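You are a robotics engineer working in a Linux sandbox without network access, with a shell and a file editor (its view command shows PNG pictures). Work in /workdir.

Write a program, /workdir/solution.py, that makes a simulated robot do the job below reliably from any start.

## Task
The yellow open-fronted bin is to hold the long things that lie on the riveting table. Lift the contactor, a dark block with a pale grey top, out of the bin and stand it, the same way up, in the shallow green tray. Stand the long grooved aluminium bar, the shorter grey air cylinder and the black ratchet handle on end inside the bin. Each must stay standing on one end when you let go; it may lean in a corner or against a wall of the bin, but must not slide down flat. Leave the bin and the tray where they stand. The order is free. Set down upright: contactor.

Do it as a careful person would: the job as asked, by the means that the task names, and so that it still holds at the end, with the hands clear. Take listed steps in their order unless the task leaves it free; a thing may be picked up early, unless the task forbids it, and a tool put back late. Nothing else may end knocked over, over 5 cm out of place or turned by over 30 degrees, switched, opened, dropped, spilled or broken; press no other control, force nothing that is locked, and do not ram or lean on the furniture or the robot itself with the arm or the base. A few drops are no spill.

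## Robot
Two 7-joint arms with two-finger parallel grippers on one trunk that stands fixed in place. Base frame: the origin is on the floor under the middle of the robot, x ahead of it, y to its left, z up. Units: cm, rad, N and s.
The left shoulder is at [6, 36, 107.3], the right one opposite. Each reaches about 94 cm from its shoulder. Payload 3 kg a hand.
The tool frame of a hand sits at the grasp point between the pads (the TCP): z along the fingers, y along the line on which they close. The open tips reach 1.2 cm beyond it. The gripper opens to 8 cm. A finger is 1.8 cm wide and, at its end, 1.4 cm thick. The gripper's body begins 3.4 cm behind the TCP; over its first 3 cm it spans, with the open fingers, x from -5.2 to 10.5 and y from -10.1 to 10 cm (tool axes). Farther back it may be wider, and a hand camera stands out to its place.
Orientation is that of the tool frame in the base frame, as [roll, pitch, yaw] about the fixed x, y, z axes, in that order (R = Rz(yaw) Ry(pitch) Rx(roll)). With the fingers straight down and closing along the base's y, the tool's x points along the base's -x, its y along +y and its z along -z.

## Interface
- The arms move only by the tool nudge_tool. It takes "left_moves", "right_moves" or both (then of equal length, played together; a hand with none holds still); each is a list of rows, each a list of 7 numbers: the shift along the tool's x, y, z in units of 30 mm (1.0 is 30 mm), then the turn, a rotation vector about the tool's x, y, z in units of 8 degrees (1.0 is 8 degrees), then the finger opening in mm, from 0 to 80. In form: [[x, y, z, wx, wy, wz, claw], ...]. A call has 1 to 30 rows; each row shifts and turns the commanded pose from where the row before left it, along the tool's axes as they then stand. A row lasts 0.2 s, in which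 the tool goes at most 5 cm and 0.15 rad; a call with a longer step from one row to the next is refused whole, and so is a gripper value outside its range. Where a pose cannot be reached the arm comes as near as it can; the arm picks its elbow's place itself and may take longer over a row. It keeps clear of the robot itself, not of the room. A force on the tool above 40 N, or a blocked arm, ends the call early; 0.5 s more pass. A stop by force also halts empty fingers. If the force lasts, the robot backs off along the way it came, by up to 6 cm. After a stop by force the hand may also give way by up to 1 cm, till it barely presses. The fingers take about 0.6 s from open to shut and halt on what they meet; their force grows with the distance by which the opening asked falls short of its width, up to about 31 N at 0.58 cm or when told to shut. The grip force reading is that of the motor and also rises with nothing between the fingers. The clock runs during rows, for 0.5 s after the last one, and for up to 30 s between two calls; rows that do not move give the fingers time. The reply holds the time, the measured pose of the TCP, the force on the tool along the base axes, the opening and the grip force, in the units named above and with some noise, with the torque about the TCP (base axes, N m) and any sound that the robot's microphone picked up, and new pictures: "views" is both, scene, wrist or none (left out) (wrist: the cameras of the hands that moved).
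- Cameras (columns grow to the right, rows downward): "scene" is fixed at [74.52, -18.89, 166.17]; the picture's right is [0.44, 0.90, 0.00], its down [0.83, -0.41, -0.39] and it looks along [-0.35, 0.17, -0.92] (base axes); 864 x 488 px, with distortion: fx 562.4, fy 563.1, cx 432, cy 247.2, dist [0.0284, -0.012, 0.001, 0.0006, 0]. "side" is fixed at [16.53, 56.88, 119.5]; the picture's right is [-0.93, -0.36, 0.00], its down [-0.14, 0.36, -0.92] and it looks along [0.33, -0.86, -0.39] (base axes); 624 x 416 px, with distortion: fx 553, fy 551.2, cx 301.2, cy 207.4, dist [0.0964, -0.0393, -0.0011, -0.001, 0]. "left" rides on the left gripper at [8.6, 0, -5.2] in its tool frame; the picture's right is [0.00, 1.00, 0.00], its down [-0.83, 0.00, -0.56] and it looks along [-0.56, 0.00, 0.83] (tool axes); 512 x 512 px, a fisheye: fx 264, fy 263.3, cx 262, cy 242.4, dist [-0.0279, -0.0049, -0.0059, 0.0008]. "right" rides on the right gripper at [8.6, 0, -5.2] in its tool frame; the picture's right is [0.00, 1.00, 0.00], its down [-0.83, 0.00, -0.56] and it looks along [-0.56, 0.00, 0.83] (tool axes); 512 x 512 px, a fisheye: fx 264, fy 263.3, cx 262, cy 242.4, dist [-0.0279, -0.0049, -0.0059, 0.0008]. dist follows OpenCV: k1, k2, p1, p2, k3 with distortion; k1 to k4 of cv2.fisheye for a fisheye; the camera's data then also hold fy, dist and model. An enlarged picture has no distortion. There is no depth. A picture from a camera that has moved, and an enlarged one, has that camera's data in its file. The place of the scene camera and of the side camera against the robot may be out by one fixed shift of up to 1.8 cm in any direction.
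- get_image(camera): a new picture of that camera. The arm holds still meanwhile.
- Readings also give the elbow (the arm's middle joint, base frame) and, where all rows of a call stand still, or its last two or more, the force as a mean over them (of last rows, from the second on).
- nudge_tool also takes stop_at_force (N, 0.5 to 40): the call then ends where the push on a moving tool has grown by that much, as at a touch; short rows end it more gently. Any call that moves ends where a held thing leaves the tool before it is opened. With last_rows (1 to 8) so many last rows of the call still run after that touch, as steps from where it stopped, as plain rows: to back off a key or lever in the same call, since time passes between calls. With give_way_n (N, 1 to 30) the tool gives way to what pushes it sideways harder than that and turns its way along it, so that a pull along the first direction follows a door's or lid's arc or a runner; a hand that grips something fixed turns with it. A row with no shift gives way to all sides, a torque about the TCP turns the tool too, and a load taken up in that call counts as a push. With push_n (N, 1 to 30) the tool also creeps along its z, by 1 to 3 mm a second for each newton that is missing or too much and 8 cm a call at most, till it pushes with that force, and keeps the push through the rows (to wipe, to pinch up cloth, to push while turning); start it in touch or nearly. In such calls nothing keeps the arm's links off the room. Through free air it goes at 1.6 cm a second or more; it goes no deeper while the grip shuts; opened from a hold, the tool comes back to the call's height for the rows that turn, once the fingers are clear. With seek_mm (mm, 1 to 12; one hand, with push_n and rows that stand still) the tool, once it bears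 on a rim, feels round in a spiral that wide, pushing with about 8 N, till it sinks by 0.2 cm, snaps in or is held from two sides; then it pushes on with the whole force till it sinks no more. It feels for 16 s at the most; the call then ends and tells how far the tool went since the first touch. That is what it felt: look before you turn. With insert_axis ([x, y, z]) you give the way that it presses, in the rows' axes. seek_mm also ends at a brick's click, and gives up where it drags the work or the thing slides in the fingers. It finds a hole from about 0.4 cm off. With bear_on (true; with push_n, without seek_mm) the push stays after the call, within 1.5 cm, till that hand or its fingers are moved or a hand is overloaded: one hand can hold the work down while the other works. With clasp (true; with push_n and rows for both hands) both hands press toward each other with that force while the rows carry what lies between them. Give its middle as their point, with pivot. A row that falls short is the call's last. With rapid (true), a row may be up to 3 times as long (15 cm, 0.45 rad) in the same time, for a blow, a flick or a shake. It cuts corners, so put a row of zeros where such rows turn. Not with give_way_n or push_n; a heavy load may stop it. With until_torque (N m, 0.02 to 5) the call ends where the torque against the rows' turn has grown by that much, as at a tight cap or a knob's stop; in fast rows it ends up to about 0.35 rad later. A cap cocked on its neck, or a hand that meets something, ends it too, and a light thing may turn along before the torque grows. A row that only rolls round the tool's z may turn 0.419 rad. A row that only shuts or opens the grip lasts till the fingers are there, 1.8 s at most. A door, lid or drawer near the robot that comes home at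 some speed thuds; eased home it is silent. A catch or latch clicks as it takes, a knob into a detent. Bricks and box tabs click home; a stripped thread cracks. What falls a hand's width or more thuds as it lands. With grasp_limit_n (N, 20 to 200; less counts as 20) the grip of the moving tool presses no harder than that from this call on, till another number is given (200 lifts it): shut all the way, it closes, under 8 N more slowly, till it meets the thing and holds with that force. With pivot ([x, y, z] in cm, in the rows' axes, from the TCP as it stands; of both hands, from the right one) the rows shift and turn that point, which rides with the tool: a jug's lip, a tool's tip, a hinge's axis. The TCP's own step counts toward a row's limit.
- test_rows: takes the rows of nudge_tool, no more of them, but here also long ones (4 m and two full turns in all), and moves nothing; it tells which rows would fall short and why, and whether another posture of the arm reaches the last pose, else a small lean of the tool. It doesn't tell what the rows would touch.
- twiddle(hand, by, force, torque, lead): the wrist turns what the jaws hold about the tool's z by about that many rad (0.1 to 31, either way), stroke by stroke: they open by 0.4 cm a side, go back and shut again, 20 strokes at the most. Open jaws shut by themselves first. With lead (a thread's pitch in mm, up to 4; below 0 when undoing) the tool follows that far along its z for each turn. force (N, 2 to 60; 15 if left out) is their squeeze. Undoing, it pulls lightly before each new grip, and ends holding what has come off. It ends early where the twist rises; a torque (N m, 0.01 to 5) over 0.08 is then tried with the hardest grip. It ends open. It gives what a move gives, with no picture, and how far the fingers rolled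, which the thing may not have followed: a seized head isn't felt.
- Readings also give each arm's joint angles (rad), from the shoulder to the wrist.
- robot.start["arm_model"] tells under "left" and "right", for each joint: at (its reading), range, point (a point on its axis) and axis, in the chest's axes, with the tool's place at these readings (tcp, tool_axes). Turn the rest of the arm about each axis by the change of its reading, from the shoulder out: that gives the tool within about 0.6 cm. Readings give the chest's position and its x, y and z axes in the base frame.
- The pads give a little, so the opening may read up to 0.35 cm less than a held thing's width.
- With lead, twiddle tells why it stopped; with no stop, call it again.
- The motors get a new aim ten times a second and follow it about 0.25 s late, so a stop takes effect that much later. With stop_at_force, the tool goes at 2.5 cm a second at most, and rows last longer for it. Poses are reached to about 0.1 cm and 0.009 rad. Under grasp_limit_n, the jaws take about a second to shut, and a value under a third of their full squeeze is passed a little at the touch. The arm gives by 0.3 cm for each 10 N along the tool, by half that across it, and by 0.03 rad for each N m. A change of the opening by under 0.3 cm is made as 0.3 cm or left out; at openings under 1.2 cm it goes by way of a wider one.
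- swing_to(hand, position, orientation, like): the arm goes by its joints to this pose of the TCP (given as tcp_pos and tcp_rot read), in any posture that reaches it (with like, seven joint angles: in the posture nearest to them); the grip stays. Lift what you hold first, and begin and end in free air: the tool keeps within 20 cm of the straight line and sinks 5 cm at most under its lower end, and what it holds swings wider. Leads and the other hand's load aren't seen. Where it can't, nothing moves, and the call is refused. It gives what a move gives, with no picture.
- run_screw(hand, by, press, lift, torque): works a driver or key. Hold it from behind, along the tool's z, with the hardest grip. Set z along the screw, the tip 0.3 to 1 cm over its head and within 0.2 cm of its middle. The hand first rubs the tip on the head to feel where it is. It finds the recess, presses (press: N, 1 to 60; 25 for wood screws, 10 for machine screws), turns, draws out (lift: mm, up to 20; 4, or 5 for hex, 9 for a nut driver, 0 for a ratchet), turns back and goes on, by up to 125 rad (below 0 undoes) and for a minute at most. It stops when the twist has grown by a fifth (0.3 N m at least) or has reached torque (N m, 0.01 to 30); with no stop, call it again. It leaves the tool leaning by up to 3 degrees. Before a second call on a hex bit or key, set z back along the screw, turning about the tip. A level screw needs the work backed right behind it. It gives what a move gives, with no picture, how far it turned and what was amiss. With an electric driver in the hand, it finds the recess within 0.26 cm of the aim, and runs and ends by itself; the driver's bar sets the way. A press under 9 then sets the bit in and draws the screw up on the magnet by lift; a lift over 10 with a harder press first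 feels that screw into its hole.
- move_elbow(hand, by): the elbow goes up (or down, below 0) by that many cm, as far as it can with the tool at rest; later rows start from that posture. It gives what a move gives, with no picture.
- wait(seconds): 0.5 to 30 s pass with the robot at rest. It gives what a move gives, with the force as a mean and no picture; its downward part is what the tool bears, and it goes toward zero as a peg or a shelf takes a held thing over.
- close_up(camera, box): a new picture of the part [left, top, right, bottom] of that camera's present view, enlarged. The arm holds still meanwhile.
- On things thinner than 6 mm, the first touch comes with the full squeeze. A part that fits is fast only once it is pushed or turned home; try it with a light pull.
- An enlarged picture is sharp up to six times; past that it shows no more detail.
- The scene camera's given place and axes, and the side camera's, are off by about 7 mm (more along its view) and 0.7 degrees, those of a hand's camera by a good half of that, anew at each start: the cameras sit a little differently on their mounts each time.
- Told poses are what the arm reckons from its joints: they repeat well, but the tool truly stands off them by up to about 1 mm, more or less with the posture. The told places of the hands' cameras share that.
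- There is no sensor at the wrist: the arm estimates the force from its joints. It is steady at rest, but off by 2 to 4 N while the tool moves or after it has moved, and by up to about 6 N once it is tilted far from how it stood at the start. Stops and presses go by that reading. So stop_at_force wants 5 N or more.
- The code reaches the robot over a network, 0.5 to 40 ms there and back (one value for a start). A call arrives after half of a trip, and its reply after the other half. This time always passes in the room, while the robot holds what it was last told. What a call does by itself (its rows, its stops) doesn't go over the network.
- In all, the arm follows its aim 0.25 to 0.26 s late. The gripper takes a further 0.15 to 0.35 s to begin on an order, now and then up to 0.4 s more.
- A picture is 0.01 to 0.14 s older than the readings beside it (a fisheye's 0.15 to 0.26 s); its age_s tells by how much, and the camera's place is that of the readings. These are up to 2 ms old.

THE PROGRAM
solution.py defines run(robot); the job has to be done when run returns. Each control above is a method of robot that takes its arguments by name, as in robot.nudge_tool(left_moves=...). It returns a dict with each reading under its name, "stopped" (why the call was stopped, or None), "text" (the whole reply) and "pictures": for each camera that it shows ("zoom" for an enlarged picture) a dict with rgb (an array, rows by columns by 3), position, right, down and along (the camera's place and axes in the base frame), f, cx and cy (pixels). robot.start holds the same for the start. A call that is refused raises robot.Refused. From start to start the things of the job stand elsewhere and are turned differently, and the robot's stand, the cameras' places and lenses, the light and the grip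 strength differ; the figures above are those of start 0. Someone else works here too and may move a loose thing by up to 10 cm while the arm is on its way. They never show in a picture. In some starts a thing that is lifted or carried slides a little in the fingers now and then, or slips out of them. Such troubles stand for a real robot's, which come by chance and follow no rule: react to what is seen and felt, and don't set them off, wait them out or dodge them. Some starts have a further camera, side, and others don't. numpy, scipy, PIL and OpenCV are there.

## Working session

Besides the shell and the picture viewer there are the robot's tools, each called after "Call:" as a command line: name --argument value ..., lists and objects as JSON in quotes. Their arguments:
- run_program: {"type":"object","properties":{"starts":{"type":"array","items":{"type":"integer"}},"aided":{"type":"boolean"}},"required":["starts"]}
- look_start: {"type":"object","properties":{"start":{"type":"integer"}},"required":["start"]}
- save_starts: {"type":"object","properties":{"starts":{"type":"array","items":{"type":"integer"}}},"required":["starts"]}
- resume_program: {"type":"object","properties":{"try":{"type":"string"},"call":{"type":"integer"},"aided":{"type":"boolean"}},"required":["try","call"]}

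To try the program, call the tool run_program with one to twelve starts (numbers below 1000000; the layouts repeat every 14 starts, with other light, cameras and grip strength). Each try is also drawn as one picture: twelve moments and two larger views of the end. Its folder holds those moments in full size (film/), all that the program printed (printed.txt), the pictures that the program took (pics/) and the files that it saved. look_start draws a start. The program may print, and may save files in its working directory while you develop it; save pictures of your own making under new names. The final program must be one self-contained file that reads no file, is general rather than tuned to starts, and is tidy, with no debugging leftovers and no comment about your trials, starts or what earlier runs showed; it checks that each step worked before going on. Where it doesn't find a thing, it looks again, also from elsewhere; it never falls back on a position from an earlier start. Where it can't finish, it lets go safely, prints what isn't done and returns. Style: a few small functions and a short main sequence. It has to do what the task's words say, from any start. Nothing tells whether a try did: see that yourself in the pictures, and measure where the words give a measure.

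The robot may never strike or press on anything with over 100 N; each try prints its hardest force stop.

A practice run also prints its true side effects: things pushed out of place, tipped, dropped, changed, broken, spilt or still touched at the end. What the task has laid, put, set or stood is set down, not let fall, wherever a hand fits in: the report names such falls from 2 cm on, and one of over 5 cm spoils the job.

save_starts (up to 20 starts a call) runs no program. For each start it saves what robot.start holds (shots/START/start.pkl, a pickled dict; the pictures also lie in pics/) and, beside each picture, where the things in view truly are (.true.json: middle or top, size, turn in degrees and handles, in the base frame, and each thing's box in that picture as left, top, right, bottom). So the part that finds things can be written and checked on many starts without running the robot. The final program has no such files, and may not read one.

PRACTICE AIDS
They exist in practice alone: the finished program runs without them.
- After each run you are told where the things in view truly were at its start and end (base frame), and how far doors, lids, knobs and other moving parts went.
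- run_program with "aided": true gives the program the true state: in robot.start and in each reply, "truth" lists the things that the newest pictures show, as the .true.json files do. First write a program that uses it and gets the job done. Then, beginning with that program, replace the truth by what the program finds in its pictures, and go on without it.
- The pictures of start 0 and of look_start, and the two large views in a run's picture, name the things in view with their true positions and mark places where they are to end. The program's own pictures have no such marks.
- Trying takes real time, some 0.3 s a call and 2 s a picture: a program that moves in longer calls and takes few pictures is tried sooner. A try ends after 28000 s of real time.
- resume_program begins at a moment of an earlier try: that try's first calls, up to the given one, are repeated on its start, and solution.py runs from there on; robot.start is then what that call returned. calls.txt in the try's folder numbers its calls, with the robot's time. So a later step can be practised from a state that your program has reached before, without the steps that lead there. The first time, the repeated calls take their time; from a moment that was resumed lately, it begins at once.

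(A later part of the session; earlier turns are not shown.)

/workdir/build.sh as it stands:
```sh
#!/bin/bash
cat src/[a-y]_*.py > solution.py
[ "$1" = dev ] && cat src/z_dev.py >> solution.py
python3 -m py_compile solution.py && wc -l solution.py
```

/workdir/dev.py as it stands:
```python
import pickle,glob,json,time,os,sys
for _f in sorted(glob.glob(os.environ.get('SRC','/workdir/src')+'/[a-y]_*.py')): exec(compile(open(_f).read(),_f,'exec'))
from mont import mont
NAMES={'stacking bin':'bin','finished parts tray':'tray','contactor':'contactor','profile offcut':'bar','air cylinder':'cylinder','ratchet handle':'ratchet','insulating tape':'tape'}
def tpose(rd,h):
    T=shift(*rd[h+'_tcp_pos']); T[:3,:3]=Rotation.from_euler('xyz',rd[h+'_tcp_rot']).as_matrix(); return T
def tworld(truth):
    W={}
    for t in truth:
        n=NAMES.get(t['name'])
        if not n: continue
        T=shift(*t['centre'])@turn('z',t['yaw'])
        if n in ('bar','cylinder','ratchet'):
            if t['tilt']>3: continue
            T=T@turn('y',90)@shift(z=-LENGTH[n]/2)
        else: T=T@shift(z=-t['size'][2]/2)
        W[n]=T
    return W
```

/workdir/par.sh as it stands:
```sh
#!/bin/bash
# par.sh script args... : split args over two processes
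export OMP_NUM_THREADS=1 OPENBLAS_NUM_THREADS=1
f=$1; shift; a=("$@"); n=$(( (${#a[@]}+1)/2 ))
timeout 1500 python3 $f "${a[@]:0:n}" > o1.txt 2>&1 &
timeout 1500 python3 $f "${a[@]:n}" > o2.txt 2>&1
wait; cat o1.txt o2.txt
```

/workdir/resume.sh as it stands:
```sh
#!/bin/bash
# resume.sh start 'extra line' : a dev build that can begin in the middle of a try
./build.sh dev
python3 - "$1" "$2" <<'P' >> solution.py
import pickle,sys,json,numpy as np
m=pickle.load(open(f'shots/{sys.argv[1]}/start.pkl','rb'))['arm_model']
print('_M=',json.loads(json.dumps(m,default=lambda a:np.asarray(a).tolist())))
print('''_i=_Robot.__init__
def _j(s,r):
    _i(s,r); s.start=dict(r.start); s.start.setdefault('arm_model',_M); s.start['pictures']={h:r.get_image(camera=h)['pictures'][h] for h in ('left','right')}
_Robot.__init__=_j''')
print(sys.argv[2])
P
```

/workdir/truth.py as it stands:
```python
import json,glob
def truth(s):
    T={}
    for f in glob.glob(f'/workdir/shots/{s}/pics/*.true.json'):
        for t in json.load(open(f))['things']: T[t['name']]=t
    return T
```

```bash
cd /workdir && cat src/f_cell.py src/g_job.py src/z_dev.py
```

```text
# ---------------------------------------------------------------- what lies where

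SURE = {"bin": 0.5, "tray": 0.5, "tape": 0.9, "contactor": 0.55, "bar": 0.72, "cylinder": 0.56, "ratchet": 0.68}
FIXED = ("bin", "tray")
ORDER = ("contactor", *LONG)


def travel(arms, arm, posture, things):
    """Take the empty hand to the posture while the other arm waits at home."""
    for mover, goal in [(other, other.home) for other in arms if other is not arm] + [(arm, posture)]:
        route = [] if abs(mover.joints - goal).max() < 0.03 else swing_route(mover, mover.joints, goal, things, 300)
        if route is None:
            raise Trouble("there is no free way for the arm")
        for halt in route:
            mover.swing(halt)


class Table:
    """The poses of the things, as far as they have been seen."""

    def __init__(self, robot, arms):
        self.robot, self.arms = robot, arms
        self.things, self.seen_from = {}, {}
        self.placed, self.fallen, self.sought, self.mistakes = set(), set(), set(), []
        self.scene_error = self.ground = self.tape_spot = None

    def others(self, name):
        return [(SHAPES[other], pose) for other, pose in self.things.items() if other != name]

    def forget(self, name, fallen=False):
        """Have the thing sought again. One that has fallen may have pushed others, above all the light tape."""
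        self.mistakes += [] if fallen else [(name, centre_of(name, self.things[name]))]
        self.fallen |= {name} if fallen else set()
        self.placed.discard(name)
        del self.things[name]
        if fallen:
            self.seen_from = dict.fromkeys(self.seen_from, np.inf)
            tape = self.things.pop("tape", None)
            self.tape_spot = tape[:3, 3] if self.tape_spot is None and tape is not None else self.tape_spot

    def tape_astray(self):
        tape = self.things.get("tape")
        return tape is not None and self.tape_spot is not None and norm(tape[:3, 3] - self.tape_spot) > 3.5

    def possible(self, name, pose):
        """Is the pose on the table in front of the riveter, and not inside another thing?"""
        if name == "bin" or "bin" not in self.things:
            return True
        x, y, _ = apply(inv(self.things["bin"]), centre_of(name, pose))[0]
        inside = Room(self.things, name)(apply(shift(z=0.5) @ pose, thing_points(name))) < 0
        return -40 < x < 55 and -28 < y < 19 and inside.mean() < 0.05

    def doubt(self, name, pose):
        """What speaks against a pose: it turns a known thing end for end, or a near look showed nothing there."""
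        if name in self.things:
            old = self.things[name]
            return 0.2 * (pose[:3, 2] @ old[:3, 2] < 0.5 and norm(centre_of(name, pose) - centre_of(name, old)) < 4)
        return 0.25 * sum(other == name and norm(centre_of(name, pose) - spot) < 4 for other, spot in self.mistakes)

    def locate(self, view, name, centre, reach):
        """The pose of a thing that rests somewhere round the centre, or None."""
        known = [self.things[name]] if name in self.things else []
        guesses = known + [pose for rest in resting(name, name in self.fallen)
                           for pose in view.search(name, rest, centre, reach, 3 + reach // 10)
                           if self.possible(name, pose)]
        best, limit = None, SURE[name]
        for guess in guesses:
            score, pose = view.fit(looks(name, guess), TINTS[name], guess, sliding(name), 0.9, self.others(name))
            score -= self.doubt(name, pose)
            if score > limit and (guess is guesses[0] or self.possible(name, pose)):
                best, limit = pose, score
        return best

    def view_over(self, spot):
        """A hand's view from above the spot, or None if no hand gets there."""
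        for course, arm in itertools.product((0, -45, 45, -90), sorted(self.arms, key=lambda arm: -arm.sign * spot[1])):
            postures = arm.postures(hover(arm, stance((*spot[:2], TABLE), course, 0)))
            for posture in sorted(postures, key=lambda option: norm(option - arm.ready))[:6]:
                if all(swing_route(arm, *ends, self.things) for ends in ((arm.joints, posture), (posture, arm.home))):
                    travel(self.arms, arm, posture, self.things)
                    return arm.view()

    def overviews(self):
        """Views of the whole table: the fixed camera's first, then the hands' from several places."""
        travel(self.arms, self.arms[0], self.arms[0].home, self.things)
        error = np.zeros(3) if self.scene_error is None else self.scene_error
        yield View(self.robot.get_image(camera="scene")["pictures"]["scene"], error)
        yield from filter(None, map(self.view_over, ((40, 10), (32, -14))))
        if "bin" in self.things:
            spots = apply(self.things["bin"], np.array([(0, -4, 0), (20, -8, 0), (-16, -4, 0), (32, 4, 0)]))
            yield from filter(None, map(self.view_over, spots))

    def find_missing(self):
        """Look, from one place after another, for the things whose pose is not known."""
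        views = self.overviews()
        while set(SHAPES) - set(self.things) - self.sought and (view := next(views, None)):
            for name in [name for name in SHAPES if name not in self.things]:
                pose = self.locate(view, name, (58, 0), 42)
                if pose is not None:
                    self.things[name], self.seen_from[name] = pose, np.inf
        if not all(name in self.things for name in FIXED):
            raise Trouble("the bin or the tray is not to be seen")
        self.sought = set(SHAPES) - set(self.things)
        if self.ground is None:
            self.ground = np.vstack([apply(pose, BOUNDS[name].corners) if name in FIXED else centre_of(name, pose)
                                     for name, pose in self.things.items()])[:, :2]

    def review(self, view, name):
        """Correct a thing's pose from a hand's view, if that is nearer than those before or shows it elsewhere."""
        old = self.things[name]
        pose = self.locate(view, name, centre_of(name, old), 12)
        if pose is None:
            return False
        if name == "bin" and self.scene_error is None:
            self.scene_error = (pose - old)[:3, 3]
            self.ground = self.ground + self.scene_error[:2]
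            self.things.update({other: shift(*self.scene_error) @ place for other, place in self.things.items()
                                if self.seen_from[other] == np.inf})
        distance = norm(centre_of(name, pose) - view.eye)
        if distance < self.seen_from[name] or name in ORDER or norm((pose - old)[:3, 3]) > 1.5:
            self.things[name], self.seen_from[name] = pose, distance
        return True

    def look_round(self, arm, names):
        """Take a hand's view, and correct the poses of those of the things that it shows well."""
        view = arm.view()
        for name in [name for name in self.things if name in names and name not in self.placed]:
            corners = apply(self.things[name], BOUNDS[name].corners)
            hidden = PALM.hides(apply(inv(arm.pose), corners), apply(inv(arm.pose), view.eye)[0])
            if view.shows(corners).all() and not hidden.any() and norm(corners.mean(0) - view.eye) < 42:
                self.review(view, name)
        return view

    def look_closer(self, names):
        """Look from nearby at one of the things that were only seen from afar. False if there is none."""
        for name in names:
            view = self.seen_from[name] == np.inf and self.view_over(centre_of(name, self.things[name]))
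            if view:
                if not self.review(view, name):
                    self.forget(name)
                return True
        return False

    def stands(self, view, name):
        """Does the view show the thing where it was set down?"""
        pose = self.things[name]
        return view.fit(looks(name, pose), TINTS[name], pose, sliding(name), 0.7, self.others(name))[0] > 0.3

    def confirm(self, names, views):
        """Go through the views till each of the things has been seen standing where it was set down."""
        while names and (view := next(views, None)):
            names = [name for name in names if not self.stands(view, name)]
        for name in names:
            self.forget(name, fallen=True)
        if names:
            raise Trouble(f"the {names[0]} did not stay as it was set down")

    def in_hand(self, view, arm, name, held):
        """The held thing's pose in the hand: as before, unless the view shows that it has swung."""
        foot = apply(arm.pose @ held, np.array([(0, 0, 1.0)]))
        if name not in LONG or any(part.hides(apply(inv(pose), foot), apply(inv(pose), view.eye)[0])[0]
                                   for parts, pose in self.others(name) for part in parts):
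            return held
        moves, fits = slipping(arm.pose), []
        for angle, slide in itertools.product((0, 10, -10, 22, -22, -35, -48, -62), (0, -1.8)):
            guess = moves(arm.pose @ held, np.array([(angle / 7, 0, slide)]))[0]
            score, pose = view.fit(SHAPES[name], TINTS[name], guess, moves, 1.0, self.others(name))
            now = inv(arm.pose) @ pose
            angle, slide = rotvec(now @ inv(held))[1], (inv(held) - inv(now))[2, 3]
            fits.append((score - min(0.02 * abs(angle), 0.3) - 0.08 * abs(slide), angle))
        score, angle = max(fits)
        return held if score < 0.45 or abs(angle) < 0.55 * TIPPING[name] else turn("y", angle) @ held


# ---------------------------------------------------------------- the job

def pick(table, plan):
    """Come down on the thing, looking again on the way, and grip it. Returns its pose in the hand."""
    name, arm = plan.name, plan.arm
    arm.tried.append(plan.grasp.pose)
    travel(table.arms, arm, plan.posture, table.things)
    arm.grip(plan.grasp.gap)
    for height in (10, 4, 0):
        if not table.review(table.look_round(arm, set(SHAPES) - {name} if height == 10 else ()), name):
            table.forget(name)
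            raise Trouble(f"the {name} is not where it was")
        grasp = min((grasp for grasp in plan.grasps(name, table.things[name]) if grasp.cost == plan.grasp.cost),
                    key=lambda grasp: sum(apart(grasp.pose, plan.grasp.pose)), default=None)
        room = Room(table.things, name)
        if not grasp or not near(grasp.pose, plan.grasp.pose, 3, 8) or grasp_room(grasp, room) < 0.2:
            raise Trouble(f"the {name} has to be taken another way")
        arm.move(shift(z=height) @ grasp.pose, grasp.gap, **({} if height == 10 else {"stop_at_force": 12}))
    arm.grip(0)
    if not 0.6 < arm.gap < min(grasp.gap, 8) - 0.7:
        raise Trouble(f"the fingers missed the {name}")
    if table.review(arm.view(), name) and norm(centre_of(name, table.things[name]) - centre_of(name, grasp.foot)) > 2:
        raise Trouble(f"the fingers hold the {name} in the wrong place")
    return inv(grasp.pose) @ grasp.foot


def check_hold(table, arm, name, held):
    """Make sure that the thing is still in the hand, and see how it sits there and where the bin and the tray are."""
    arm.play([arm.pose], 0)
    if arm.gap < 0.6:
        table.forget(name, fallen=True)
        raise Trouble(f"the {name} slipped out")
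    table.things[name] = arm.pose @ held
    return table.in_hand(table.look_round(arm, FIXED), arm, name, held)


def touch_down(arm, place):
    """Lower the held thing till it bears on something. True if that is the floor of the place: the thing may have
    slid down in the fingers, but a touch above the expected height has to be felt twice."""
    above = raised(place, min(arm.pose[2, 3], place[2, 3] + 3.2))
    if arm.play(between(arm.pose, above, step=1.0), 0, stop_at_force=10):
        return False
    for _ in range(4):
        before = arm.pose[2, 3]
        if not arm.play(between(arm.pose, shift(z=-0.9) @ place, step=0.15), 0, stop_at_force=6) or arm.gap < 0.6:
            return False
        if arm.pose[2, 3] < place[2, 3] + 0.6 or before - arm.pose[2, 3] < 0.4:
            return True
    return False


def carry_along(table, plan, way, held, trail):
    """Follow the way, with a look shortly before its end and at its end. Returns the thing's pose in the hand, and
    whether it has come to above its place: None if the way has to be planned anew."""
    arm, before = plan.arm, dict(table.things)
    for stage in filter(len, (way.carry[:-10], way.carry[-10:])):
        stopped = arm.play(stage, 0)
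        trail.extend(stage[:np.argmin([sum(apart(pose, arm.pose)) for pose in stage]) + 1])
        now = check_hold(table, arm, plan.name, held)
        if now is not held or not all(near(before[name], table.things[name], 0.7, 3) for name in FIXED):
            return now, None
        if stopped:
            return held, False
    return held, True


def set_down(table, plan, held):
    """Carry the thing to its place and stand it there. If that fails, take it back along the way it came."""
    name, arm, trail, failed = plan.name, plan.arm, [plan.arm.pose], []
    for _ in range(6):
        room = Room(table.things, name, lenient=True)
        places = [goal for goal in plan.places(held) if not any(near(goal[1], other, 1, 9) for other in failed)]
        goals = clear_places(name, held, leaning(name, held, places), room)
        way = best_way(arm, arm.joints[None], np.zeros(1), name, arm.pose, held, goals, room)
        if way is None:
            break
        held, arrived = carry_along(table, plan, way, held, trail)
        if arrived is None:
            continue
        landed = arrived and touch_down(arm, way.place)
        held, before = check_hold(table, arm, name, held), held
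        if landed and held is before:
            table.things[name] = min(places, key=lambda goal: sum(apart(goal[1], way.place)))[1] @ held
            return
        failed += [] if landed else [way.place]
    arm.play(through(arm.pose, *trail[::-1]), 0, stop_at_force=10)
    table.forget(name, fallen=True)
    raise Trouble(f"the {name} could not be set down in its place")


def let_go(table, plan):
    """Open the fingers, draw back and see that the thing stays as it was set down."""
    name, arm, gap = plan.name, plan.arm, max(RELEASE[plan.name], plan.arm.gap + 1.2)
    way = leaving(arm, arm.pose)
    arm.grip(gap)
    arm.play(way[:8], gap)
    view = arm.view()
    table.placed |= {name} if plan.final else set()
    arm.move(way[-1], gap)
    table.confirm([name], itertools.chain([view], table.overviews()))


def back_off(arm):
    """Open the hand and lift it clear."""
    if arm.pose[2, 3] < HOVER - 1:
        gap = max(arm.gap + 1, 5.5)
        arm.grip(gap)
        arm.play(through(arm.pose, shift(z=min(10, HOVER - arm.pose[2, 3])) @ arm.pose, hover(arm, arm.pose)), gap)


def work_on(table):
    """Do the next step of the job. False when none is left that can be done."""
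    table.find_missing()
    if "contactor" not in table.things:  # it may lie unseen in the bin
        return False
    left = [name for name in ORDER if name in table.things and name not in table.placed]
    plan = next_plan(table.arms, table.things, left, table.ground)
    plan = plan or table.tape_astray() and restoring_plan(table.arms, table.things, table.tape_spot)
    if not plan:
        return table.look_closer(left)
    set_down(table, plan, pick(table, plan))
    let_go(table, plan)
    return True


def run(robot):
    arms = [Arm(robot, side) for side in ("left", "right")]
    table = Table(robot, arms)
    for _ in range(45):
        try:
            if not work_on(table):
                table.confirm(table.placed, table.overviews())
                travel(arms, arms[0], arms[0].home, table.things)
                break
        except (Trouble, robot.Refused) as trouble:
            print("Starting the step again:", trouble)
            for arm in arms:
                back_off(arm)
    for name in ORDER:
        if name not in table.placed:
            print(f"Not done: the {name} is not seen standing in its place")
    if table.tape_astray():
        print("Not done: the tape was knocked aside and could not be put back")


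import pickle, time, traceback, builtins
_LOG=open('log.txt','w'); _T0=time.time(); _S={'truth':{}, 'rec':[], 'time':0, 'pic':0,'n':0,'calls':[]}
def print(*a): _LOG.write(f"[{_S['time']:5.0f} {time.time()-_T0:4.0f}] "+' '.join(map(str,a))+'\n'); _LOG.flush()
_N={'stacking bin':'bin','finished parts tray':'tray','contactor':'contactor','profile offcut':'bar','air cylinder':'cylinder','ratchet handle':'ratchet','insulating tape':'tape'}
def _err(n,pose):
    t=_S['truth'].get(n)
    if t is None or pose is None: return ''
    c=centre_of(n,pose); d=(c-t['centre'])[:2 if n not in LENGTH else 3].round(1)
    yaw=(heading(pose[:3,2 if n in LONG else 0])-t['yaw']+90)%180-90
    return f"err{d.tolist()} yaw{yaw:.1f} tilt{t['tilt']}"+(f" est{np.degrees(np.arcsin(np.clip(pose[2,2],-1,1))):.0f}" if n in LONG and t['tilt']>5 else '')
class _Robot:
    def __init__(s,r): s.r=r; s.start=r.start; s.Refused=r.Refused; s.take(r.start)
    def take(s,r):
        _S['time']=r.get('time',_S['time'])
        if r.get('pictures'): _S['truth']={_N[t['name']]:t for t in r.get('truth') or [] if t['name'] in _N and 'centre' in t}
    def __getattr__(s,k):
        def f(**kw):
            r=getattr(s.r,k)(**kw); s.take(r)
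            if k=='get_image': _S['pic']+=1; _S['calls'].append(_S['n'])
            _S['n']+=1
            if r.get('stopped'): 'force on the tool changed' in r['stopped'] or print('   stop:',k,r['stopped'][:70],[r.get(h+'_tcp_pos') for h in ('left','right') if h+'_moves' in kw])
            for l in r['text'].split('\n'):
                if 'sound' in l or 'hear' in l or 'out of reach' in l: print('   text:',l[:160])
            if k=='swing_to':
                d=abs(np.array(r[kw['hand']+'_joint angles'])-kw['like']).max()
                if d>.2: print('   swing off',round(d,2))
            return r
        return f
def _wrap(obj,name,after):
    f=getattr(obj,name) if not isinstance(obj,dict) else obj[name]
    def g(*a,**k):
        r=f(*a,**k); after(r,*a); return r
    if isinstance(obj,dict): obj[name]=g
    else: setattr(obj,name,g)
_F=[]
_wrap(View,'fit',lambda r,v,parts,*a:_F.append(r))
def _loc(r,c,view,n,*a):
    F=sorted(_F,key=lambda f:-f[0]); _F.clear()
    far=[f for f in F if norm(centre_of(n,f[1])-centre_of(n,F[0][1]))>1.2]
    print(f"  p{_S['pic']} locate {n} {'ok' if r is not None else 'NO'} {F[0][0] if F else 0:.2f}/{far[0][0] if far else 0:.2f} d{norm(centre_of(n,F[0][1])-view.eye) if F else 0:.0f}",_err(n,F[0][1] if F else None))
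_wrap(Table,'locate',_loc)
def _held(r,c,view,arm,n,held):
    F=list(_F); _F.clear(); o=''
    for f in ([F[0],max(F,key=lambda f:f[0])] if F else []):
        now=inv(arm.pose)@f[1]; o+=f' {f[0]:.2f} a{rotvec(now@inv(held))[1]:.1f} s{(inv(held)-inv(now))[2,3]:.1f} |'
    print(f"  p{_S['pic']} held {n}{o}",'CHANGED' if r is not held else '',f'gap{arm.gap} z{(arm.pose@r)[2,3]-TABLE:.1f}',_err(n,arm.pose@r))
_wrap(Table,'in_hand',_held)
_wrap(globals(),'next_plan',lambda p,*a:print('PLAN',p and (p.name,p.arm.side,'final' if p.final else 'RELAY',round(p.grasp.cost,1),p.posture.round(1).tolist())))
_wrap(globals(),'restoring_plan',lambda p,*a:p and print('PLAN RESTORE',p.arm.side,p.cost))
_wrap(globals(),'pick',lambda r,c,p:print('  picked gap',p.arm.gap,'q',p.arm.joints.round(1).tolist()))
def _st(r,c,view,n):
    print(f"  p{_S['pic']} stands",n,r,round(_F[-1][0],2),_err(n,c.things.get(n))); _F.clear()
_wrap(Table,'stands',_st)
_wrap(globals(),'touch_down',lambda r,a,p:print('  touch',r,round(a.pose[2,3]-p[2,3],2)))
_wrap(globals(),'best_way',lambda r,a,ps,st,n,start,held,*x:r and a.gap<4.8 and len(ps)==1 and print('  way',len(r.carry),'top',round((r.carry@held)[:,2,3].max()-TABLE,1),'at',(inv(_S['cell'].things['bin'])@r.place@held)[:2,3].round(1)))
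_wrap(Arm,'calibrate',lambda r,a,p:(print('cal',a.side,a.camera_error.round(2),round(_F[-1][0],2)),_F.clear()))
_wrap(Arm,'play',lambda r,a,path,gap:r=='the arm fell short' and print('   SHORT',np.round(apart(a.pose,path[-1]),1),a.joints.round(2).tolist()))
_view=Arm.view
def _v(a):
    v=_view(a); _S['rec'].append(dict(pic=_S['pic'],cam={k:x for k,x in v.camera.items() if k!='rgb'},eye=v.eye,pose=a.pose,q=a.joints,gap=a.gap,side=a.side,truth=_S['truth'],things=dict(_S['cell'].things),done=set(_S['cell'].placed))); return v
Arm.view=_v
_wrap(Table,'__init__',lambda r,c,*a:_S.update(cell=c))
_run=run
def run(robot):
    try: _run(_Robot(robot))
    except Exception: print(traceback.format_exc())
    print('END'); pickle.dump(_S['rec'],open('rec.pkl','wb'))
```

```bash
cd /workdir && ./build.sh && cat p1.py && time ./par.sh p1.py 0 1 2 3 4 5 6 7 8 9 10 11 12 13
```

```text
1172 solution.py
from dev import *
from truth import truth
class R: pass
def setup(s):
    r=R(); r.start=pickle.load(open(f'shots/{s}/start.pkl','rb')); W=tworld(truth(s).values())
    return [Arm(r,h) for h in ('left','right')],W
def ground_of(W):
    return np.vstack([apply(W[n],BOUNDS[n].corners)[:,:2] if n in('bin','tray') else centre_of(n,W[n])[None,:2] for n in W])
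def simulate(arms,W):
    out=[]; left=['contactor','bar','ratchet','cylinder']; ground=ground_of(W)
    for k in range(9):
        if not left: break
        t=time.time(); p=next_plan(arms,W,left,ground)
        if not p: out.append(f'NONE {left} {time.time()-t:.0f}s'); break
        n=p.name; room=Room(W,n); held=inv(p.grasp.pose)@p.grasp.foot
        low,st=p.arm.follow(p.posture[None],approach(p.arm,p.grasp.pose),room)
        w=best_way(p.arm,low,st,n,p.grasp.pose,held,clear_places(n,held,p.places(held),room),room); W[n]=w.place@held
        fin=p.final
        if fin: left.remove(n)
        out.append(f'{n[:4] if fin else "RELAY-"+n[:4]} {p.arm.side[0]} g{p.grasp.cost:.1f} w{w.cost:.1f} h{(w.carry@held)[:,2,3].max()-TABLE:.0f} n{len(w.carry)} {time.time()-t:.0f}s|')
    return out
if __name__=='__main__':
  for s in map(int,sys.argv[1:]): print(s,*simulate(*setup(s)),flush=True)
0 cont r g0.0 w2.7 h15 n23 7s| bar l g1.0 w1.4 h9 n39 2s| RELAY-ratc l g0.6 w2.8 h10 n13 19s| ratc l g0.0 w2.2 h7 n31 1s| cyli l g0.0 w4.3 h9 n42 4s|
1 cont l g0.0 w2.2 h15 n20 5s| bar l g1.0 w1.3 h7 n38 2s| RELAY-ratc l g0.0 w2.3 h7 n11 6s| ratc l g0.0 w2.4 h7 n40 1s| cyli l g0.0 w2.1 h7 n41 1s|
2 cont l g0.2 w2.8 h15 n23 4s| bar l g1.0 w1.6 h9 n39 2s| ratc l g2.5 w3.6 h7 n43 3s| cyli l g0.6 w4.1 h8 n45 3s|
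3 cont l g0.0 w3.0 h15 n19 3s| bar r g0.0 w1.6 h7 n37 1s| ratc r g0.0 w4.4 h7 n49 3s| RELAY-cyli r g0.0 w3.8 h3 n17 13s| cyli r g0.0 w3.5 h8 n35 2s|
4 cont l g0.0 w2.5 h15 n23 4s| bar r g0.0 w3.2 h7 n46 10s| RELAY-ratc r g0.0 w2.8 h3 n23 11s| ratc l g0.0 w2.2 h7 n33 1s| cyli l g1.2 w4.3 h8 n42 2s|
5 cont r g0.6 w4.9 h15 n22 1s| bar l g0.0 w1.4 h7 n38 1s| ratc l g0.0 w2.2 h7 n32 1s| cyli l g0.0 w4.2 h8 n39 4s|
6 cont l g0.0 w2.8 h15 n25 5s| bar l g0.0 w1.9 h8 n35 1s| ratc l g2.0 w2.8 h7 n37 2s| cyli l g0.0 w2.4 h7 n39 1s|
7 cont l g0.0 w2.1 h15 n19 9s| bar l g0.0 w1.3 h7 n38 1s| ratc r g0.0 w3.2 h7 n45 7s| cyli r g0.0 w3.8 h8 n39 2s|
8 cont l g0.0 w3.0 h15 n27 3s| bar l g1.0 w1.7 h9 n36 3s| ratc l g0.0 w3.8 h12 n36 3s| cyli l g0.0 w3.4 h8 n38 1s|
9 cont l g0.0 w3.0 h15 n26 3s| bar l g1.0 w3.7 h10 n36 3s| ratc l g0.0 w2.9 h7 n34 1s| cyli l g0.6 w4.0 h8 n36 2s|
10 cont l g0.0 w2.8 h15 n23 6s| bar l g0.0 w3.7 h8 n47 5s| RELAY-ratc r g0.0 w4.4 h3 n21 18s| ratc r g0.0 w3.4 h7 n49 5s| RELAY-cyli l g0.0 w4.3 h7 n16 13s| cyli r g0.0 w3.4 h8 n34 4s|
11 cont r g0.0 w3.0 h15 n25 3s| bar r g0.0 w4.3 h15 n55 20s| ratc r g0.0 w4.1 h7 n43 11s| cyli r g0.0 w4.8 h8 n27 2s|
12 cont l g0.0 w2.9 h15 n29 4s| bar l g0.0 w1.3 h7 n37 1s| ratc r g2.0 w2.4 h7 n53 7s| cyli l g0.0 w4.7 h8 n37 1s|
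13 RELAY-cont l g0.0 w2.1 h15 n20 6s| cont r g0.0 w0.9 h6 n11 1s| bar l g0.0 w3.5 h10 n31 2s| ratc r g0.0 w2.7 h7 n35 1s| cyli r g0.0 w2.5 h8 n24 2s|
real	2m32.209s
user	4m39.820s
sys	0m0.429s
```

```bash
cd /workdir && ls runs | tail -30; sed -n 25,50p runs/026_start130/calls.txt | cut -c1-200; cat runs/026_start130/printed.txt; echo; cat runs/026_start133/printed.txt; wc -l runs/026_start133/calls.txt; sed -n 150,200p runs/026_start133/calls.txt | cut -c1-160
```

```text
024_start107
024_start108
024_start109
024_start110
024_start111
025_start112
025_start113
025_start114
025_start115
025_start116
025_start117
025_start118
025_start119
025_start120
025_start121
025_start122
025_start123
026_start124
026_start125
026_start126
026_start127
026_start128
026_start129
026_start130
026_start131
026_start132
026_start133
026_start134
026_start135
028_start130
25 72.4 s get_image
26 77.4 s nudge_tool
27 77.4 s get_image
28 81.4 s nudge_tool
29 81.4 s get_image
30 84.5 s nudge_tool
31 86.5 s nudge_tool
32 86.6 s get_image
33 90.4 s nudge_tool
34 91.1 s nudge_tool
35 92.8 s nudge_tool
36 94.4 s nudge_tool
37 96.6 s swing_to
38 98.8 s swing_to
39 98.8 s get_image
40 105.0 s swing_to
41 105.0 s get_image
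42 109.5 s swing_to
43 111.2 s swing_to
44 111.2 s get_image
45 119.8 s swing_to
46 123.3 s swing_to
47 124.8 s nudge_tool
48 124.8 s get_image
49 130.1 s swing_to
50 130.1 s get_image
Starting the step again: the contactor slipped out
Starting the step again: the contactor slipped out
Starting the step again: the contactor is not where it was
Starting the step again: the ratchet slipped out
Starting the step again: the cylinder slipped out
Not done: the contactor is not seen standing in its place

Starting the step again: the bar slipped out
Starting the step again: the ratchet slipped out
Starting the step again: the ratchet slipped out
Starting the step again: the ratchet is not where it was
Starting the step again: the ratchet is not where it was
Not done: the ratchet is not seen standing in its place
243 runs/026_start133/calls.txt
150 353.9 s swing_to
151 356.5 s swing_to
152 356.5 s get_image
153 363.9 s swing_to
154 364.0 s get_image
155 368.0 s swing_to
156 369.7 s swing_to
157 369.7 s get_image
158 373.1 s swing_to
159 376.4 s swing_to
160 376.4 s get_image
161 381.6 s swing_to
162 384.3 s swing_to
163 384.4 s get_image
164 388.0 s swing_to
165 390.6 s swing_to
166 392.4 s swing_to
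167 392.4 s get_image
168 397.4 s swing_to
169 398.5 s nudge_tool
170 398.5 s get_image
171 403.9 s nudge_tool
172 403.9 s get_image
173 407.1 s nudge_tool
174 409.7 s nudge_tool
175 411.8 s swing_to
176 413.7 s swing_to
177 413.7 s get_image
178 419.1 s swing_to
179 419.1 s get_image
180 424.4 s swing_to
181 426.2 s swing_to
182 426.2 s get_image
183 434.7 s swing_to
184 437.4 s swing_to
185 439.3 s swing_to
186 441.4 s nudge_tool
187 441.4 s get_image
188 446.9 s nudge_tool
189 446.9 s get_image
190 449.9 s nudge_tool
191 451.6 s nudge_tool
192 453.7 s swing_to
193 455.6 s swing_to
194 455.6 s get_image
195 460.7 s swing_to
196 460.8 s get_image
197 466.1 s swing_to
198 468.6 s swing_to
199 468.6 s get_image
200 473.9 s swing_to
```

```bash
cd /workdir && ls runs | grep -E "^02[78]"; ls runs/028_start130 runs/028_start130/pics | head -40; cat runs/028_start130/printed.txt; cat runs/028_start130/log.txt 2>/dev/null | tail -30; cat p16.py; sed -n 120,150p runs/026_start133/calls.txt
```

```text
028_start130
runs/028_start130:
calls.txt
film
film.png
pics
printed.txt
solution.py

runs/028_start130/pics:
044_left.json
044_left.png
{'time': 90.4, 'left_tcp_pos': [74.33, 12.3, 90.94], 'left_tcp_rot': [3.14, -0.104, 0.688], 'stopped': 'stopped in row 6 (left hand): the held thing left the tool; the commanded pose is now the measured one'}
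[('contactor', [72.4, 11.3, 77.6], -130.0, 90), ('air cylinder', [40.8, -9.0, 76.3], 130.0, 0), ('profile offcut', [59.5, 8.3, 76.5], 130.0, 0), ('ratchet handle', [47.4, 5.7, 76.1], 0.0, 0), ('stacking bin', [75.5, 11.9, 81.2], -135.0, 0), ('insulating tape', [87.7, 24.1, 75.9], -135.0, 0), ('finished parts tray', [61.2, -13.9, 76.8], -115.0, 0), ('spin riveter air valve', [64.1, -39.1, 81.1], None, None)]
from p1 import *
# toppled contactor, offline: can it be brought to the tray?
def only(arms,W):
    out=[]; ground=ground_of(W0)
    for k in range(3):
        t=time.time(); p=next_plan(arms,W,['contactor','bar'],ground)
        if not p: out.append(f'NONE {time.time()-t:.0f}s'); break
        n=p.name; room=Room(W,n); held=inv(p.grasp.pose)@p.grasp.foot
        low,st=p.arm.follow(p.posture[None],approach(p.arm,p.grasp.pose),room)
        w=best_way(p.arm,low,st,n,p.grasp.pose,held,clear_places(n,held,p.places(held),room),room); W[n]=w.place@held
        out.append(f'{"fin" if p.final else "RELAY"} {p.arm.side[0]} g{p.grasp.cost:.1f} {time.time()-t:.0f}s')
        if p.final: break
    return ' '.join(out)
for s in map(int,sys.argv[1:]):
    arms,W0=setup(s); rest=resting('contactor',True)[1]; o=[]
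    for x,y,yaw in ((2.6,-1.8,5),(-1,-2,172),(12,-2,0)):
        W=dict(W0); W['contactor']=W['bin']@shift(x,y,-TABLE)@turn('z',yaw)@rest
        t=Table(None,[]); t.things=W
        o.append(only(arms,W) if t.possible('contactor',W['contactor']) else '-')
    print(s,' | '.join(o),flush=True)
120 278.5 s swing_to
121 280.4 s swing_to
122 280.4 s get_image
123 283.9 s swing_to
124 286.5 s swing_to
125 286.5 s get_image
126 291.6 s swing_to
127 293.6 s swing_to
128 293.6 s get_image
129 297.3 s swing_to
130 299.3 s swing_to
131 301.1 s swing_to
132 301.1 s get_image
133 307.7 s swing_to
134 309.5 s swing_to
135 312.1 s swing_to
136 314.4 s swing_to
137 316.5 s nudge_tool
138 316.5 s get_image
139 323.8 s nudge_tool
140 323.8 s get_image
141 328.4 s nudge_tool
142 328.4 s get_image
143 332.2 s nudge_tool
144 334.1 s nudge_tool
145 334.1 s get_image
146 348.5 s nudge_tool
147 349.2 s nudge_tool
148 350.7 s nudge_tool
149 352.0 s nudge_tool
150 353.9 s swing_to
```

```bash
cd /workdir && ./resume.sh 130 '_ti=Table.__init__
def _tj(s,*a):
    _ti(s,*a); s.fallen={"contactor"}
Table.__init__=_tj' && tail -12 solution.py | cut -c1-200
```

```text
1241 solution.py
    try: _run(_Robot(robot))
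    except Exception: print(traceback.format_exc())
    print('END'); pickle.dump(_S['rec'],open('rec.pkl','wb'))
_M= {'left': {'at': [0.19652, -0.04136, 0.10681, 2.28376, 0.00506, 0.89954, 0.29932], 'range': [[-2.86234, 2.86234], [-1.72788, 1.72788], [-2.86234, 2.86234], [0.10472, 3.03687], [-2.86234, 2.86234], 
_i=_Robot.__init__
def _j(s,r):
    _i(s,r); s.start=dict(r.start); s.start.setdefault('arm_model',_M); s.start['pictures']={h:r.get_image(camera=h)['pictures'][h] for h in ('left','right')}
_Robot.__init__=_j
_ti=Table.__init__
def _tj(s,*a):
    _ti(s,*a); s.fallen={"contactor"}
Table.__init__=_tj
```

Call:
resume_program --try "026_start130" --call 36 --aided true

```text
start 130: the program ran to its end; ended at 605 s after 143 calls; force stops 0; side effects: contactor tipped; contactor was dropped, not set down; contactor was let fall 6 cm into its place; picture: runs/029_start130/film.png
truly, at the start (base frame, cm): contactor middle [74.3, 13.5, 79.0], turned -135.0 degrees; done tray top [61.2, -13.9, 75.3], turned -115.0 degrees; air cylinder middle [40.8, -9.0, 76.3], turned 130.0 degrees; bin top [75.7, 12.1, 75.4], turned -135.0 degrees; profile offcut middle [59.5, 8.3, 76.5], turned 130.0 degrees; ratchet handle middle [47.4, 5.7, 76.1], turned 0.0 degrees; spin riveter air valve middle [64.1, -39.1, 81.1], turned to 0.0 degrees (shut 0.0, open 90.0); stacking bin middle [75.7, 12.1, 81.2], turned -135.0 degrees; finished parts tray middle [61.2, -13.9, 76.8], turned -115.0 degrees; spin riveter peening head middle [89.8, -45.9, 98.9], slid to 0.0 (shut 0.0, open 6.0); insulating tape middle [87.7, 24.1, 75.9], turned -135.0 degrees
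truly, at the end (base frame, cm): contactor middle [72.4, 11.3, 77.6], turned -130.0 degrees; done tray top [61.2, -13.9, 75.3], turned -115.0 degrees; air cylinder middle [40.8, -9.0, 76.3], turned 130.0 degrees; bin top [75.5, 11.9, 75.4], turned -135.0 degrees; profile offcut middle [59.5, 8.3, 76.5], turned 130.0 degrees; ratchet handle middle [47.4, 5.7, 76.1], turned 0.0 degrees; spin riveter air valve middle [64.1, -39.1, 81.1], turned to 0.0 degrees (shut 0.0, open 90.0)
truly, parts that move: spin riveter air valve turns from 0 (shut) to 90 (open) degrees: 0 at the start, 0 to 0 on the way, 0 at the end; spin riveter peening head slides from 0 (shut) to 60 (open) mm: 0 at the start, 0 to 0 on the way, 0 at the end
```

```bash
cd /workdir && cut -c1-170 runs/029_start130/log.txt | head -120
```

```text
[   94   25] cal left [-0.   -0.05 -0.96] 0.99
[   94   25] cal right [0.6  0.28 0.14] 1.21
[   99   39]   p1 locate bin ok 1.04/0.58 d103 
[   99   41]   p1 locate tray ok 1.00/0.54 d97 
[   99   43]   p1 locate tape ok 1.05/0.00 d111 
[   99   47]   p1 locate contactor ok 0.81/0.72 d95 err[-44.7, -14.2, -0.1] yaw-5.4 tilt90
[   99   49]   p1 locate bar ok 1.18/0.78 d97 err[0.6, -2.5, 0.0] yaw-0.4 tilt0
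[   99   54]   p1 locate cylinder ok 0.89/0.53 d94 err[0.2, -2.3, 0.1] yaw-0.7 tilt0
[   99   57]   p1 locate ratchet ok 1.26/0.00 d96 err[0.5, -2.3, 0.0] yaw-0.3 tilt0
[   99   59] PLAN ('contactor', 'left', 'final', 0, [0.4, 0.1, 1.0, 2.2, -0.7, 1.5, -0.7])
[  125  115]   p2 locate cylinder ok 0.71/0.40 d39 err[0.1, 0.2, 0.1] yaw-1.0 tilt0
[  125  117]   p2 locate contactor ok 0.59/0.30 d35 err[-41.8, -18.6, -0.1] yaw84.8 tilt90
[  125  117] Starting the step again: the contactor has to be taken another way
[  125  118] PLAN ('contactor', 'left', 'final', 0, [0.9, 0.5, 0.1, 1.5, 0.1, 1.9, 0.2])
[  134  141]   p3 locate cylinder ok 0.75/0.46 d37 err[-0.2, 0.3, 0.1] yaw-0.6 tilt0
[  134  142]   p3 locate ratchet ok 1.04/0.00 d42 err[-0.0, 0.2, 0.0] yaw-0.5 tilt0
[  134  144]   p3 locate contactor NO 0.53/0.48 d36 err[-46.3, -24.9, -0.1] yaw-4.7 tilt90
[  134  144] Starting the step again: the contactor is not where it was
[  143  168]   p4 locate contactor ok 0.82/0.68 d95 err[-44.7, -14.2, -0.1] yaw-5.4 tilt90
[  143  169] PLAN ('contactor', 'left', 'final', 0, [0.4, 0.1, 1.0, 2.2, -0.7, 1.5, -0.7])
[  155  195]   p5 locate cylinder ok 0.70/0.38 d39 err[0.0, 0.2, 0.1] yaw0.0 tilt0
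[  155  197]   p5 locate contactor ok 0.56/0.41 d35 err[-41.9, -18.5, -0.1] yaw83.7 tilt90
[  155  197] Starting the step again: the contactor has to be taken another way
[  155  199] PLAN ('contactor', 'left', 'final', 0.6, [1.6, 0.5, -0.7, 1.6, 0.3, 1.8, -0.0])
[  166  226]   p6 locate cylinder ok 0.68/0.42 d37 err[-0.2, 0.4, 0.1] yaw0.0 tilt0
[  166  228]   p6 locate ratchet ok 1.05/0.00 d42 err[0.0, 0.3, 0.0] yaw-0.5 tilt0
[  166  230]   p6 locate contactor NO 0.52/0.40 d35 err[-41.6, -18.6, -0.1] yaw-6.4 tilt90
[  166  230] Starting the step again: the contactor is not where it was
[  177  256]   p7 locate contactor ok 0.81/0.72 d95 err[-44.7, -14.2, -0.1] yaw-5.4 tilt90
[  177  259] PLAN ('contactor', 'left', 'final', 0, [0.4, 0.1, 1.0, 2.2, -0.7, 1.5, -0.7])
[  188  286]   p8 locate cylinder ok 0.69/0.41 d39 err[0.0, 0.2, 0.1] yaw-0.5 tilt0
[  188  287]   p8 locate contactor NO 0.55/0.49 d35 err[-41.8, -18.6, -0.1] yaw84.3 tilt90
[  188  287] Starting the step again: the contactor is not where it was
[  195  305]   p9 locate contactor ok 0.81/0.68 d95 err[-44.7, -14.2, -0.1] yaw-5.4 tilt90
[  195  312] PLAN ('contactor', 'left', 'RELAY', 1.6, [0.4, 0.6, -0.1, 1.4, 0.2, 1.3, 1.1])
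[  212  349]   p10 locate bin ok 0.87/0.54 d37 err[-0.4, -0.0] yaw0.0 tilt0
[  212  350]   p10 locate bar ok 1.32/0.93 d34 err[-0.2, 0.2, 0.0] yaw-0.7 tilt0
[  212  352]   p10 locate ratchet ok 1.16/0.72 d38 err[-0.1, 0.4, 0.0] yaw-0.3 tilt0
[  212  353]   p10 locate contactor ok 0.74/0.47 d34 err[-0.3, 0.1, -0.1] yaw-1.8 tilt90
[  220  374]   p11 locate contactor ok 0.60/0.51 d21 err[-0.2, 0.1, -0.1] yaw-0.5 tilt90
[  224  388]   p12 locate contactor NO 0.52/0.48 d15 err[0.7, -12.1, 1.3] yaw7.6 tilt90
[  224  388] Starting the step again: the contactor is not where it was
[  233  415]   p13 locate contactor ok 0.82/0.71 d95 err[-45.9, -11.8, -0.1] yaw-5.7 tilt90
[  233  437] PLAN ('contactor', 'left', 'RELAY', 0.3, [1.1, 0.0, 0.1, 2.2, -0.0, 0.9, -1.2])
[  265  509]   p14 locate cylinder ok 0.82/0.52 d33 err[0.0, 0.1, 0.1] yaw0.0 tilt0
[  265  511]   p14 locate contactor NO 0.40/0.34 d29 err[-42.9, -19.4, 1.3] yaw85.2 tilt90
[  265  511] Starting the step again: the contactor is not where it was
[  273  535]   p15 locate contactor ok 0.82/0.70 d95 err[-45.9, -11.8, -0.1] yaw-5.7 tilt90
[  273  536] PLAN ('contactor', 'left', 'final', 0, [0.6, -0.1, 0.8, 2.3, -0.6, 1.4, -0.7])
[  282  558]   p16 locate cylinder ok 0.64/0.45 d40 err[-0.1, 0.2, 0.1] yaw0.0 tilt0
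[  282  560]   p16 locate contactor ok 0.56/0.45 d36 err[-42.1, -18.2, -0.1] yaw84.5 tilt90
[  282  560] Starting the step again: the contactor has to be taken another way
[  282  563] PLAN ('contactor', 'left', 'final', 0, [0.9, 0.5, 0.1, 1.5, 0.1, 1.9, 0.2])
[  294  589]   p17 locate cylinder ok 0.67/0.48 d37 err[-0.2, 0.4, 0.1] yaw-0.4 tilt0
[  294  591]   p17 locate contactor NO 0.49/0.43 d35 err[-41.6, -18.8, -0.1] yaw84.8 tilt90
[  294  591] Starting the step again: the contactor is not where it was
[  303  612]   p18 locate contactor NO 0.72/0.65 d100 err[-0.5, -0.0, -0.1] yaw-1.4 tilt90
[  310  635]   p19 locate contactor ok 0.56/0.38 d41 err[-19.1, -20.0, 1.3] yaw11.1 tilt90
[  310  735] PLAN None
[  346  817]   p20 locate contactor NO 0.52/0.45 d30 err[-26.9, -22.1, -0.1] yaw-14.5 tilt90
[  352  836]   p21 locate contactor ok 0.83/0.69 d95 err[-45.9, -11.8, -0.1] yaw-5.7 tilt90
[  352  839] PLAN ('contactor', 'left', 'final', 0, [0.6, -0.1, 0.8, 2.3, -0.6, 1.4, -0.7])
[  365  873]   p22 locate cylinder ok 0.66/0.52 d40 err[0.1, 0.3, 0.1] yaw-1.0 tilt0
[  365  875]   p22 locate contactor ok 0.57/0.36 d36 err[-42.0, -18.2, -0.1] yaw85.3 tilt90
[  365  875] Starting the step again: the contactor has to be taken another way
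[  365  878] PLAN ('contactor', 'right', 'final', 0, [0.8, -0.3, -0.3, 2.6, 0.7, 1.2, 0.9])
[  378  912]   p23 locate cylinder ok 0.78/0.43 d37 err[-0.3, 0.3, 0.1] yaw1.2 tilt0
[  378  914]   p23 locate ratchet ok 1.06/0.51 d41 err[-0.3, 0.2, 0.0] yaw-0.0 tilt0
[  378  915]   p23 locate contactor NO 0.52/0.41 d35 err[-41.8, -18.9, -0.1] yaw85.4 tilt90
[  378  915] Starting the step again: the contactor is not where it was
[  387  939]   p24 locate contactor ok 0.83/0.70 d95 err[-45.9, -11.8, -0.1] yaw-5.7 tilt90
[  387  941] PLAN ('contactor', 'left', 'final', 0.6, [1.5, -0.1, -0.1, 2.3, -0.6, 1.3, -0.8])
[  399  972]   p25 locate cylinder ok 0.73/0.46 d39 err[0.0, 0.2, 0.1] yaw-0.6 tilt0
[  399  974]   p25 locate ratchet ok 1.13/0.00 d42 err[0.3, 0.0, 0.0] yaw0.4 tilt0
[  399  976]   p25 locate contactor NO 0.42/0.42 d34 err[-44.0, -18.0, 1.3] yaw84.7 tilt90
[  399  976] Starting the step again: the contactor is not where it was
[  410 1008]   p26 locate contactor NO 0.80/0.72 d95 err[-45.9, -11.8, -0.1] yaw-5.7 tilt90
[  417 1027]   p27 locate contactor NO 0.42/0.39 d40 err[-20.9, -19.0, 1.3] yaw10.1 tilt90
[  424 1048]   p28 locate contactor ok 0.71/0.55 d72 err[-1.1, 20.6, 1.3] yaw80.7 tilt90
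[  424 1054] PLAN ('contactor', 'left', 'final', 0.0, [0.3, 0.4, -0.2, 1.6, 0.0, 1.2, -0.8])
[  441 1091]   p29 locate bin ok 0.86/0.50 d44 err[-0.2, 0.2] yaw0.2 tilt0
[  441 1092]   p29 locate tape ok 1.25/0.00 d42 err[-0.2, 0.3] yaw-21.7 tilt0
[  441 1094]   p29 locate contactor NO 0.48/0.35 d33 err[1.8, 26.0, -0.1] yaw-5.8 tilt90
[  441 1094] Starting the step again: the contactor is not where it was
[  448 1113]   p30 locate contactor NO 0.82/0.70 d95 err[-45.9, -11.8, -0.1] yaw-5.7 tilt90
[  454 1131]   p31 locate contactor NO 0.54/0.31 d41 err[-19.1, -20.0, 1.3] yaw10.7 tilt90
[  462 1153]   p32 locate contactor ok 0.79/0.57 d72 err[-1.2, 20.7, 1.3] yaw81.7 tilt90
[  462 1156] PLAN ('contactor', 'left', 'final', 0, [0.3, 0.4, -0.3, 1.9, -0.9, 0.5, -1.6])
[  477 1195]   p33 locate tape ok 0.95/0.00 d42 err[-0.0, 0.1] yaw-20.9 tilt0
[  477 1196]   p33 locate contactor NO 0.35/0.31 d35 err[11.0, 20.8, 1.3] yaw83.0 tilt90
[  477 1196] Starting the step again: the contactor is not where it was
[  483 1216]   p34 locate contactor NO 0.80/0.70 d95 err[-45.9, -11.8, -0.1] yaw-5.7 tilt90
[  490 1236]   p35 locate contactor NO 0.44/0.39 d51 err[-1.4, -12.3, 1.3] yaw-63.1 tilt90
[  498 1260]   p36 locate contactor NO 0.69/0.50 d72 err[-1.0, 20.7, 1.3] yaw80.3 tilt90
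[  507 1288]   p37 locate contactor ok 0.83/0.44 d32 err[-0.2, 0.3, -0.1] yaw-1.4 tilt90
[  507 1299] PLAN ('contactor', 'left', 'RELAY', 1.6, [0.2, 0.6, 0.1, 1.4, 0.1, 1.3, 1.1])
[  525 1342]   p38 locate bin ok 0.91/0.57 d37 err[-0.3, -0.0] yaw0.0 tilt0
[  525 1343]   p38 locate bar ok 1.30/0.93 d34 err[-0.3, 0.2, 0.0] yaw-0.7 tilt0
[  525 1345]   p38 locate ratchet ok 1.15/0.71 d39 err[-0.2, 0.3, 0.0] yaw0.2 tilt0
[  525 1347]   p38 locate contactor ok 0.76/0.45 d33 err[-0.2, 0.0, -0.1] yaw-1.4 tilt90
[  533 1369]   p39 locate contactor ok 0.66/0.50 d21 err[-0.1, 0.1, -0.1] yaw-1.4 tilt90
[  538 1383]   p40 locate contactor NO 0.51/0.51 d15 err[0.8, -12.1, 1.3] yaw8.7 tilt90
[  538 1383] Starting the step again: the contactor is not where it was
[  547 1411]   p41 locate contactor NO 0.80/0.69 d95 err[-45.9, -11.8, -0.1] yaw-5.7 tilt90
[  553 1430]   p42 locate contactor NO 0.64/0.51 d32 err[-42.9, -15.4, 1.3] yaw85.5 tilt90
[  561 1456]   p43 locate contactor NO 0.74/0.35 d73 err[-0.8, 20.9, 1.3] yaw78.7 tilt90
[  571 1488]   p44 locate contactor NO 0.85/0.44 d32 err[-0.2, 0.3, -0.1] yaw-1.5 tilt90
[  578 1509]   p45 locate contactor NO 0.47/0.31 d38 err[-9.3, -21.9, -0.1] yaw-76.7 tilt90
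[  585 1533]   p46 locate contactor NO 0.80/0.39 d35 err[-0.2, 0.3, -0.1] yaw-1.7 tilt90
[  598 1567]   p47 locate contactor NO 0.51/0.44 d34 err[-12.1, -10.9, 1.3] yaw76.8 tilt90
[  605 1585] Not done: the contactor is not seen standing in its place
[  605 1585] Not done: the bar is not seen standing in its place
[  605 1585] Not done: the ratchet is not seen standing in its place
[  605 1585] Not done: the cylinder is not seen standing in its place
[  605 1585] END
```

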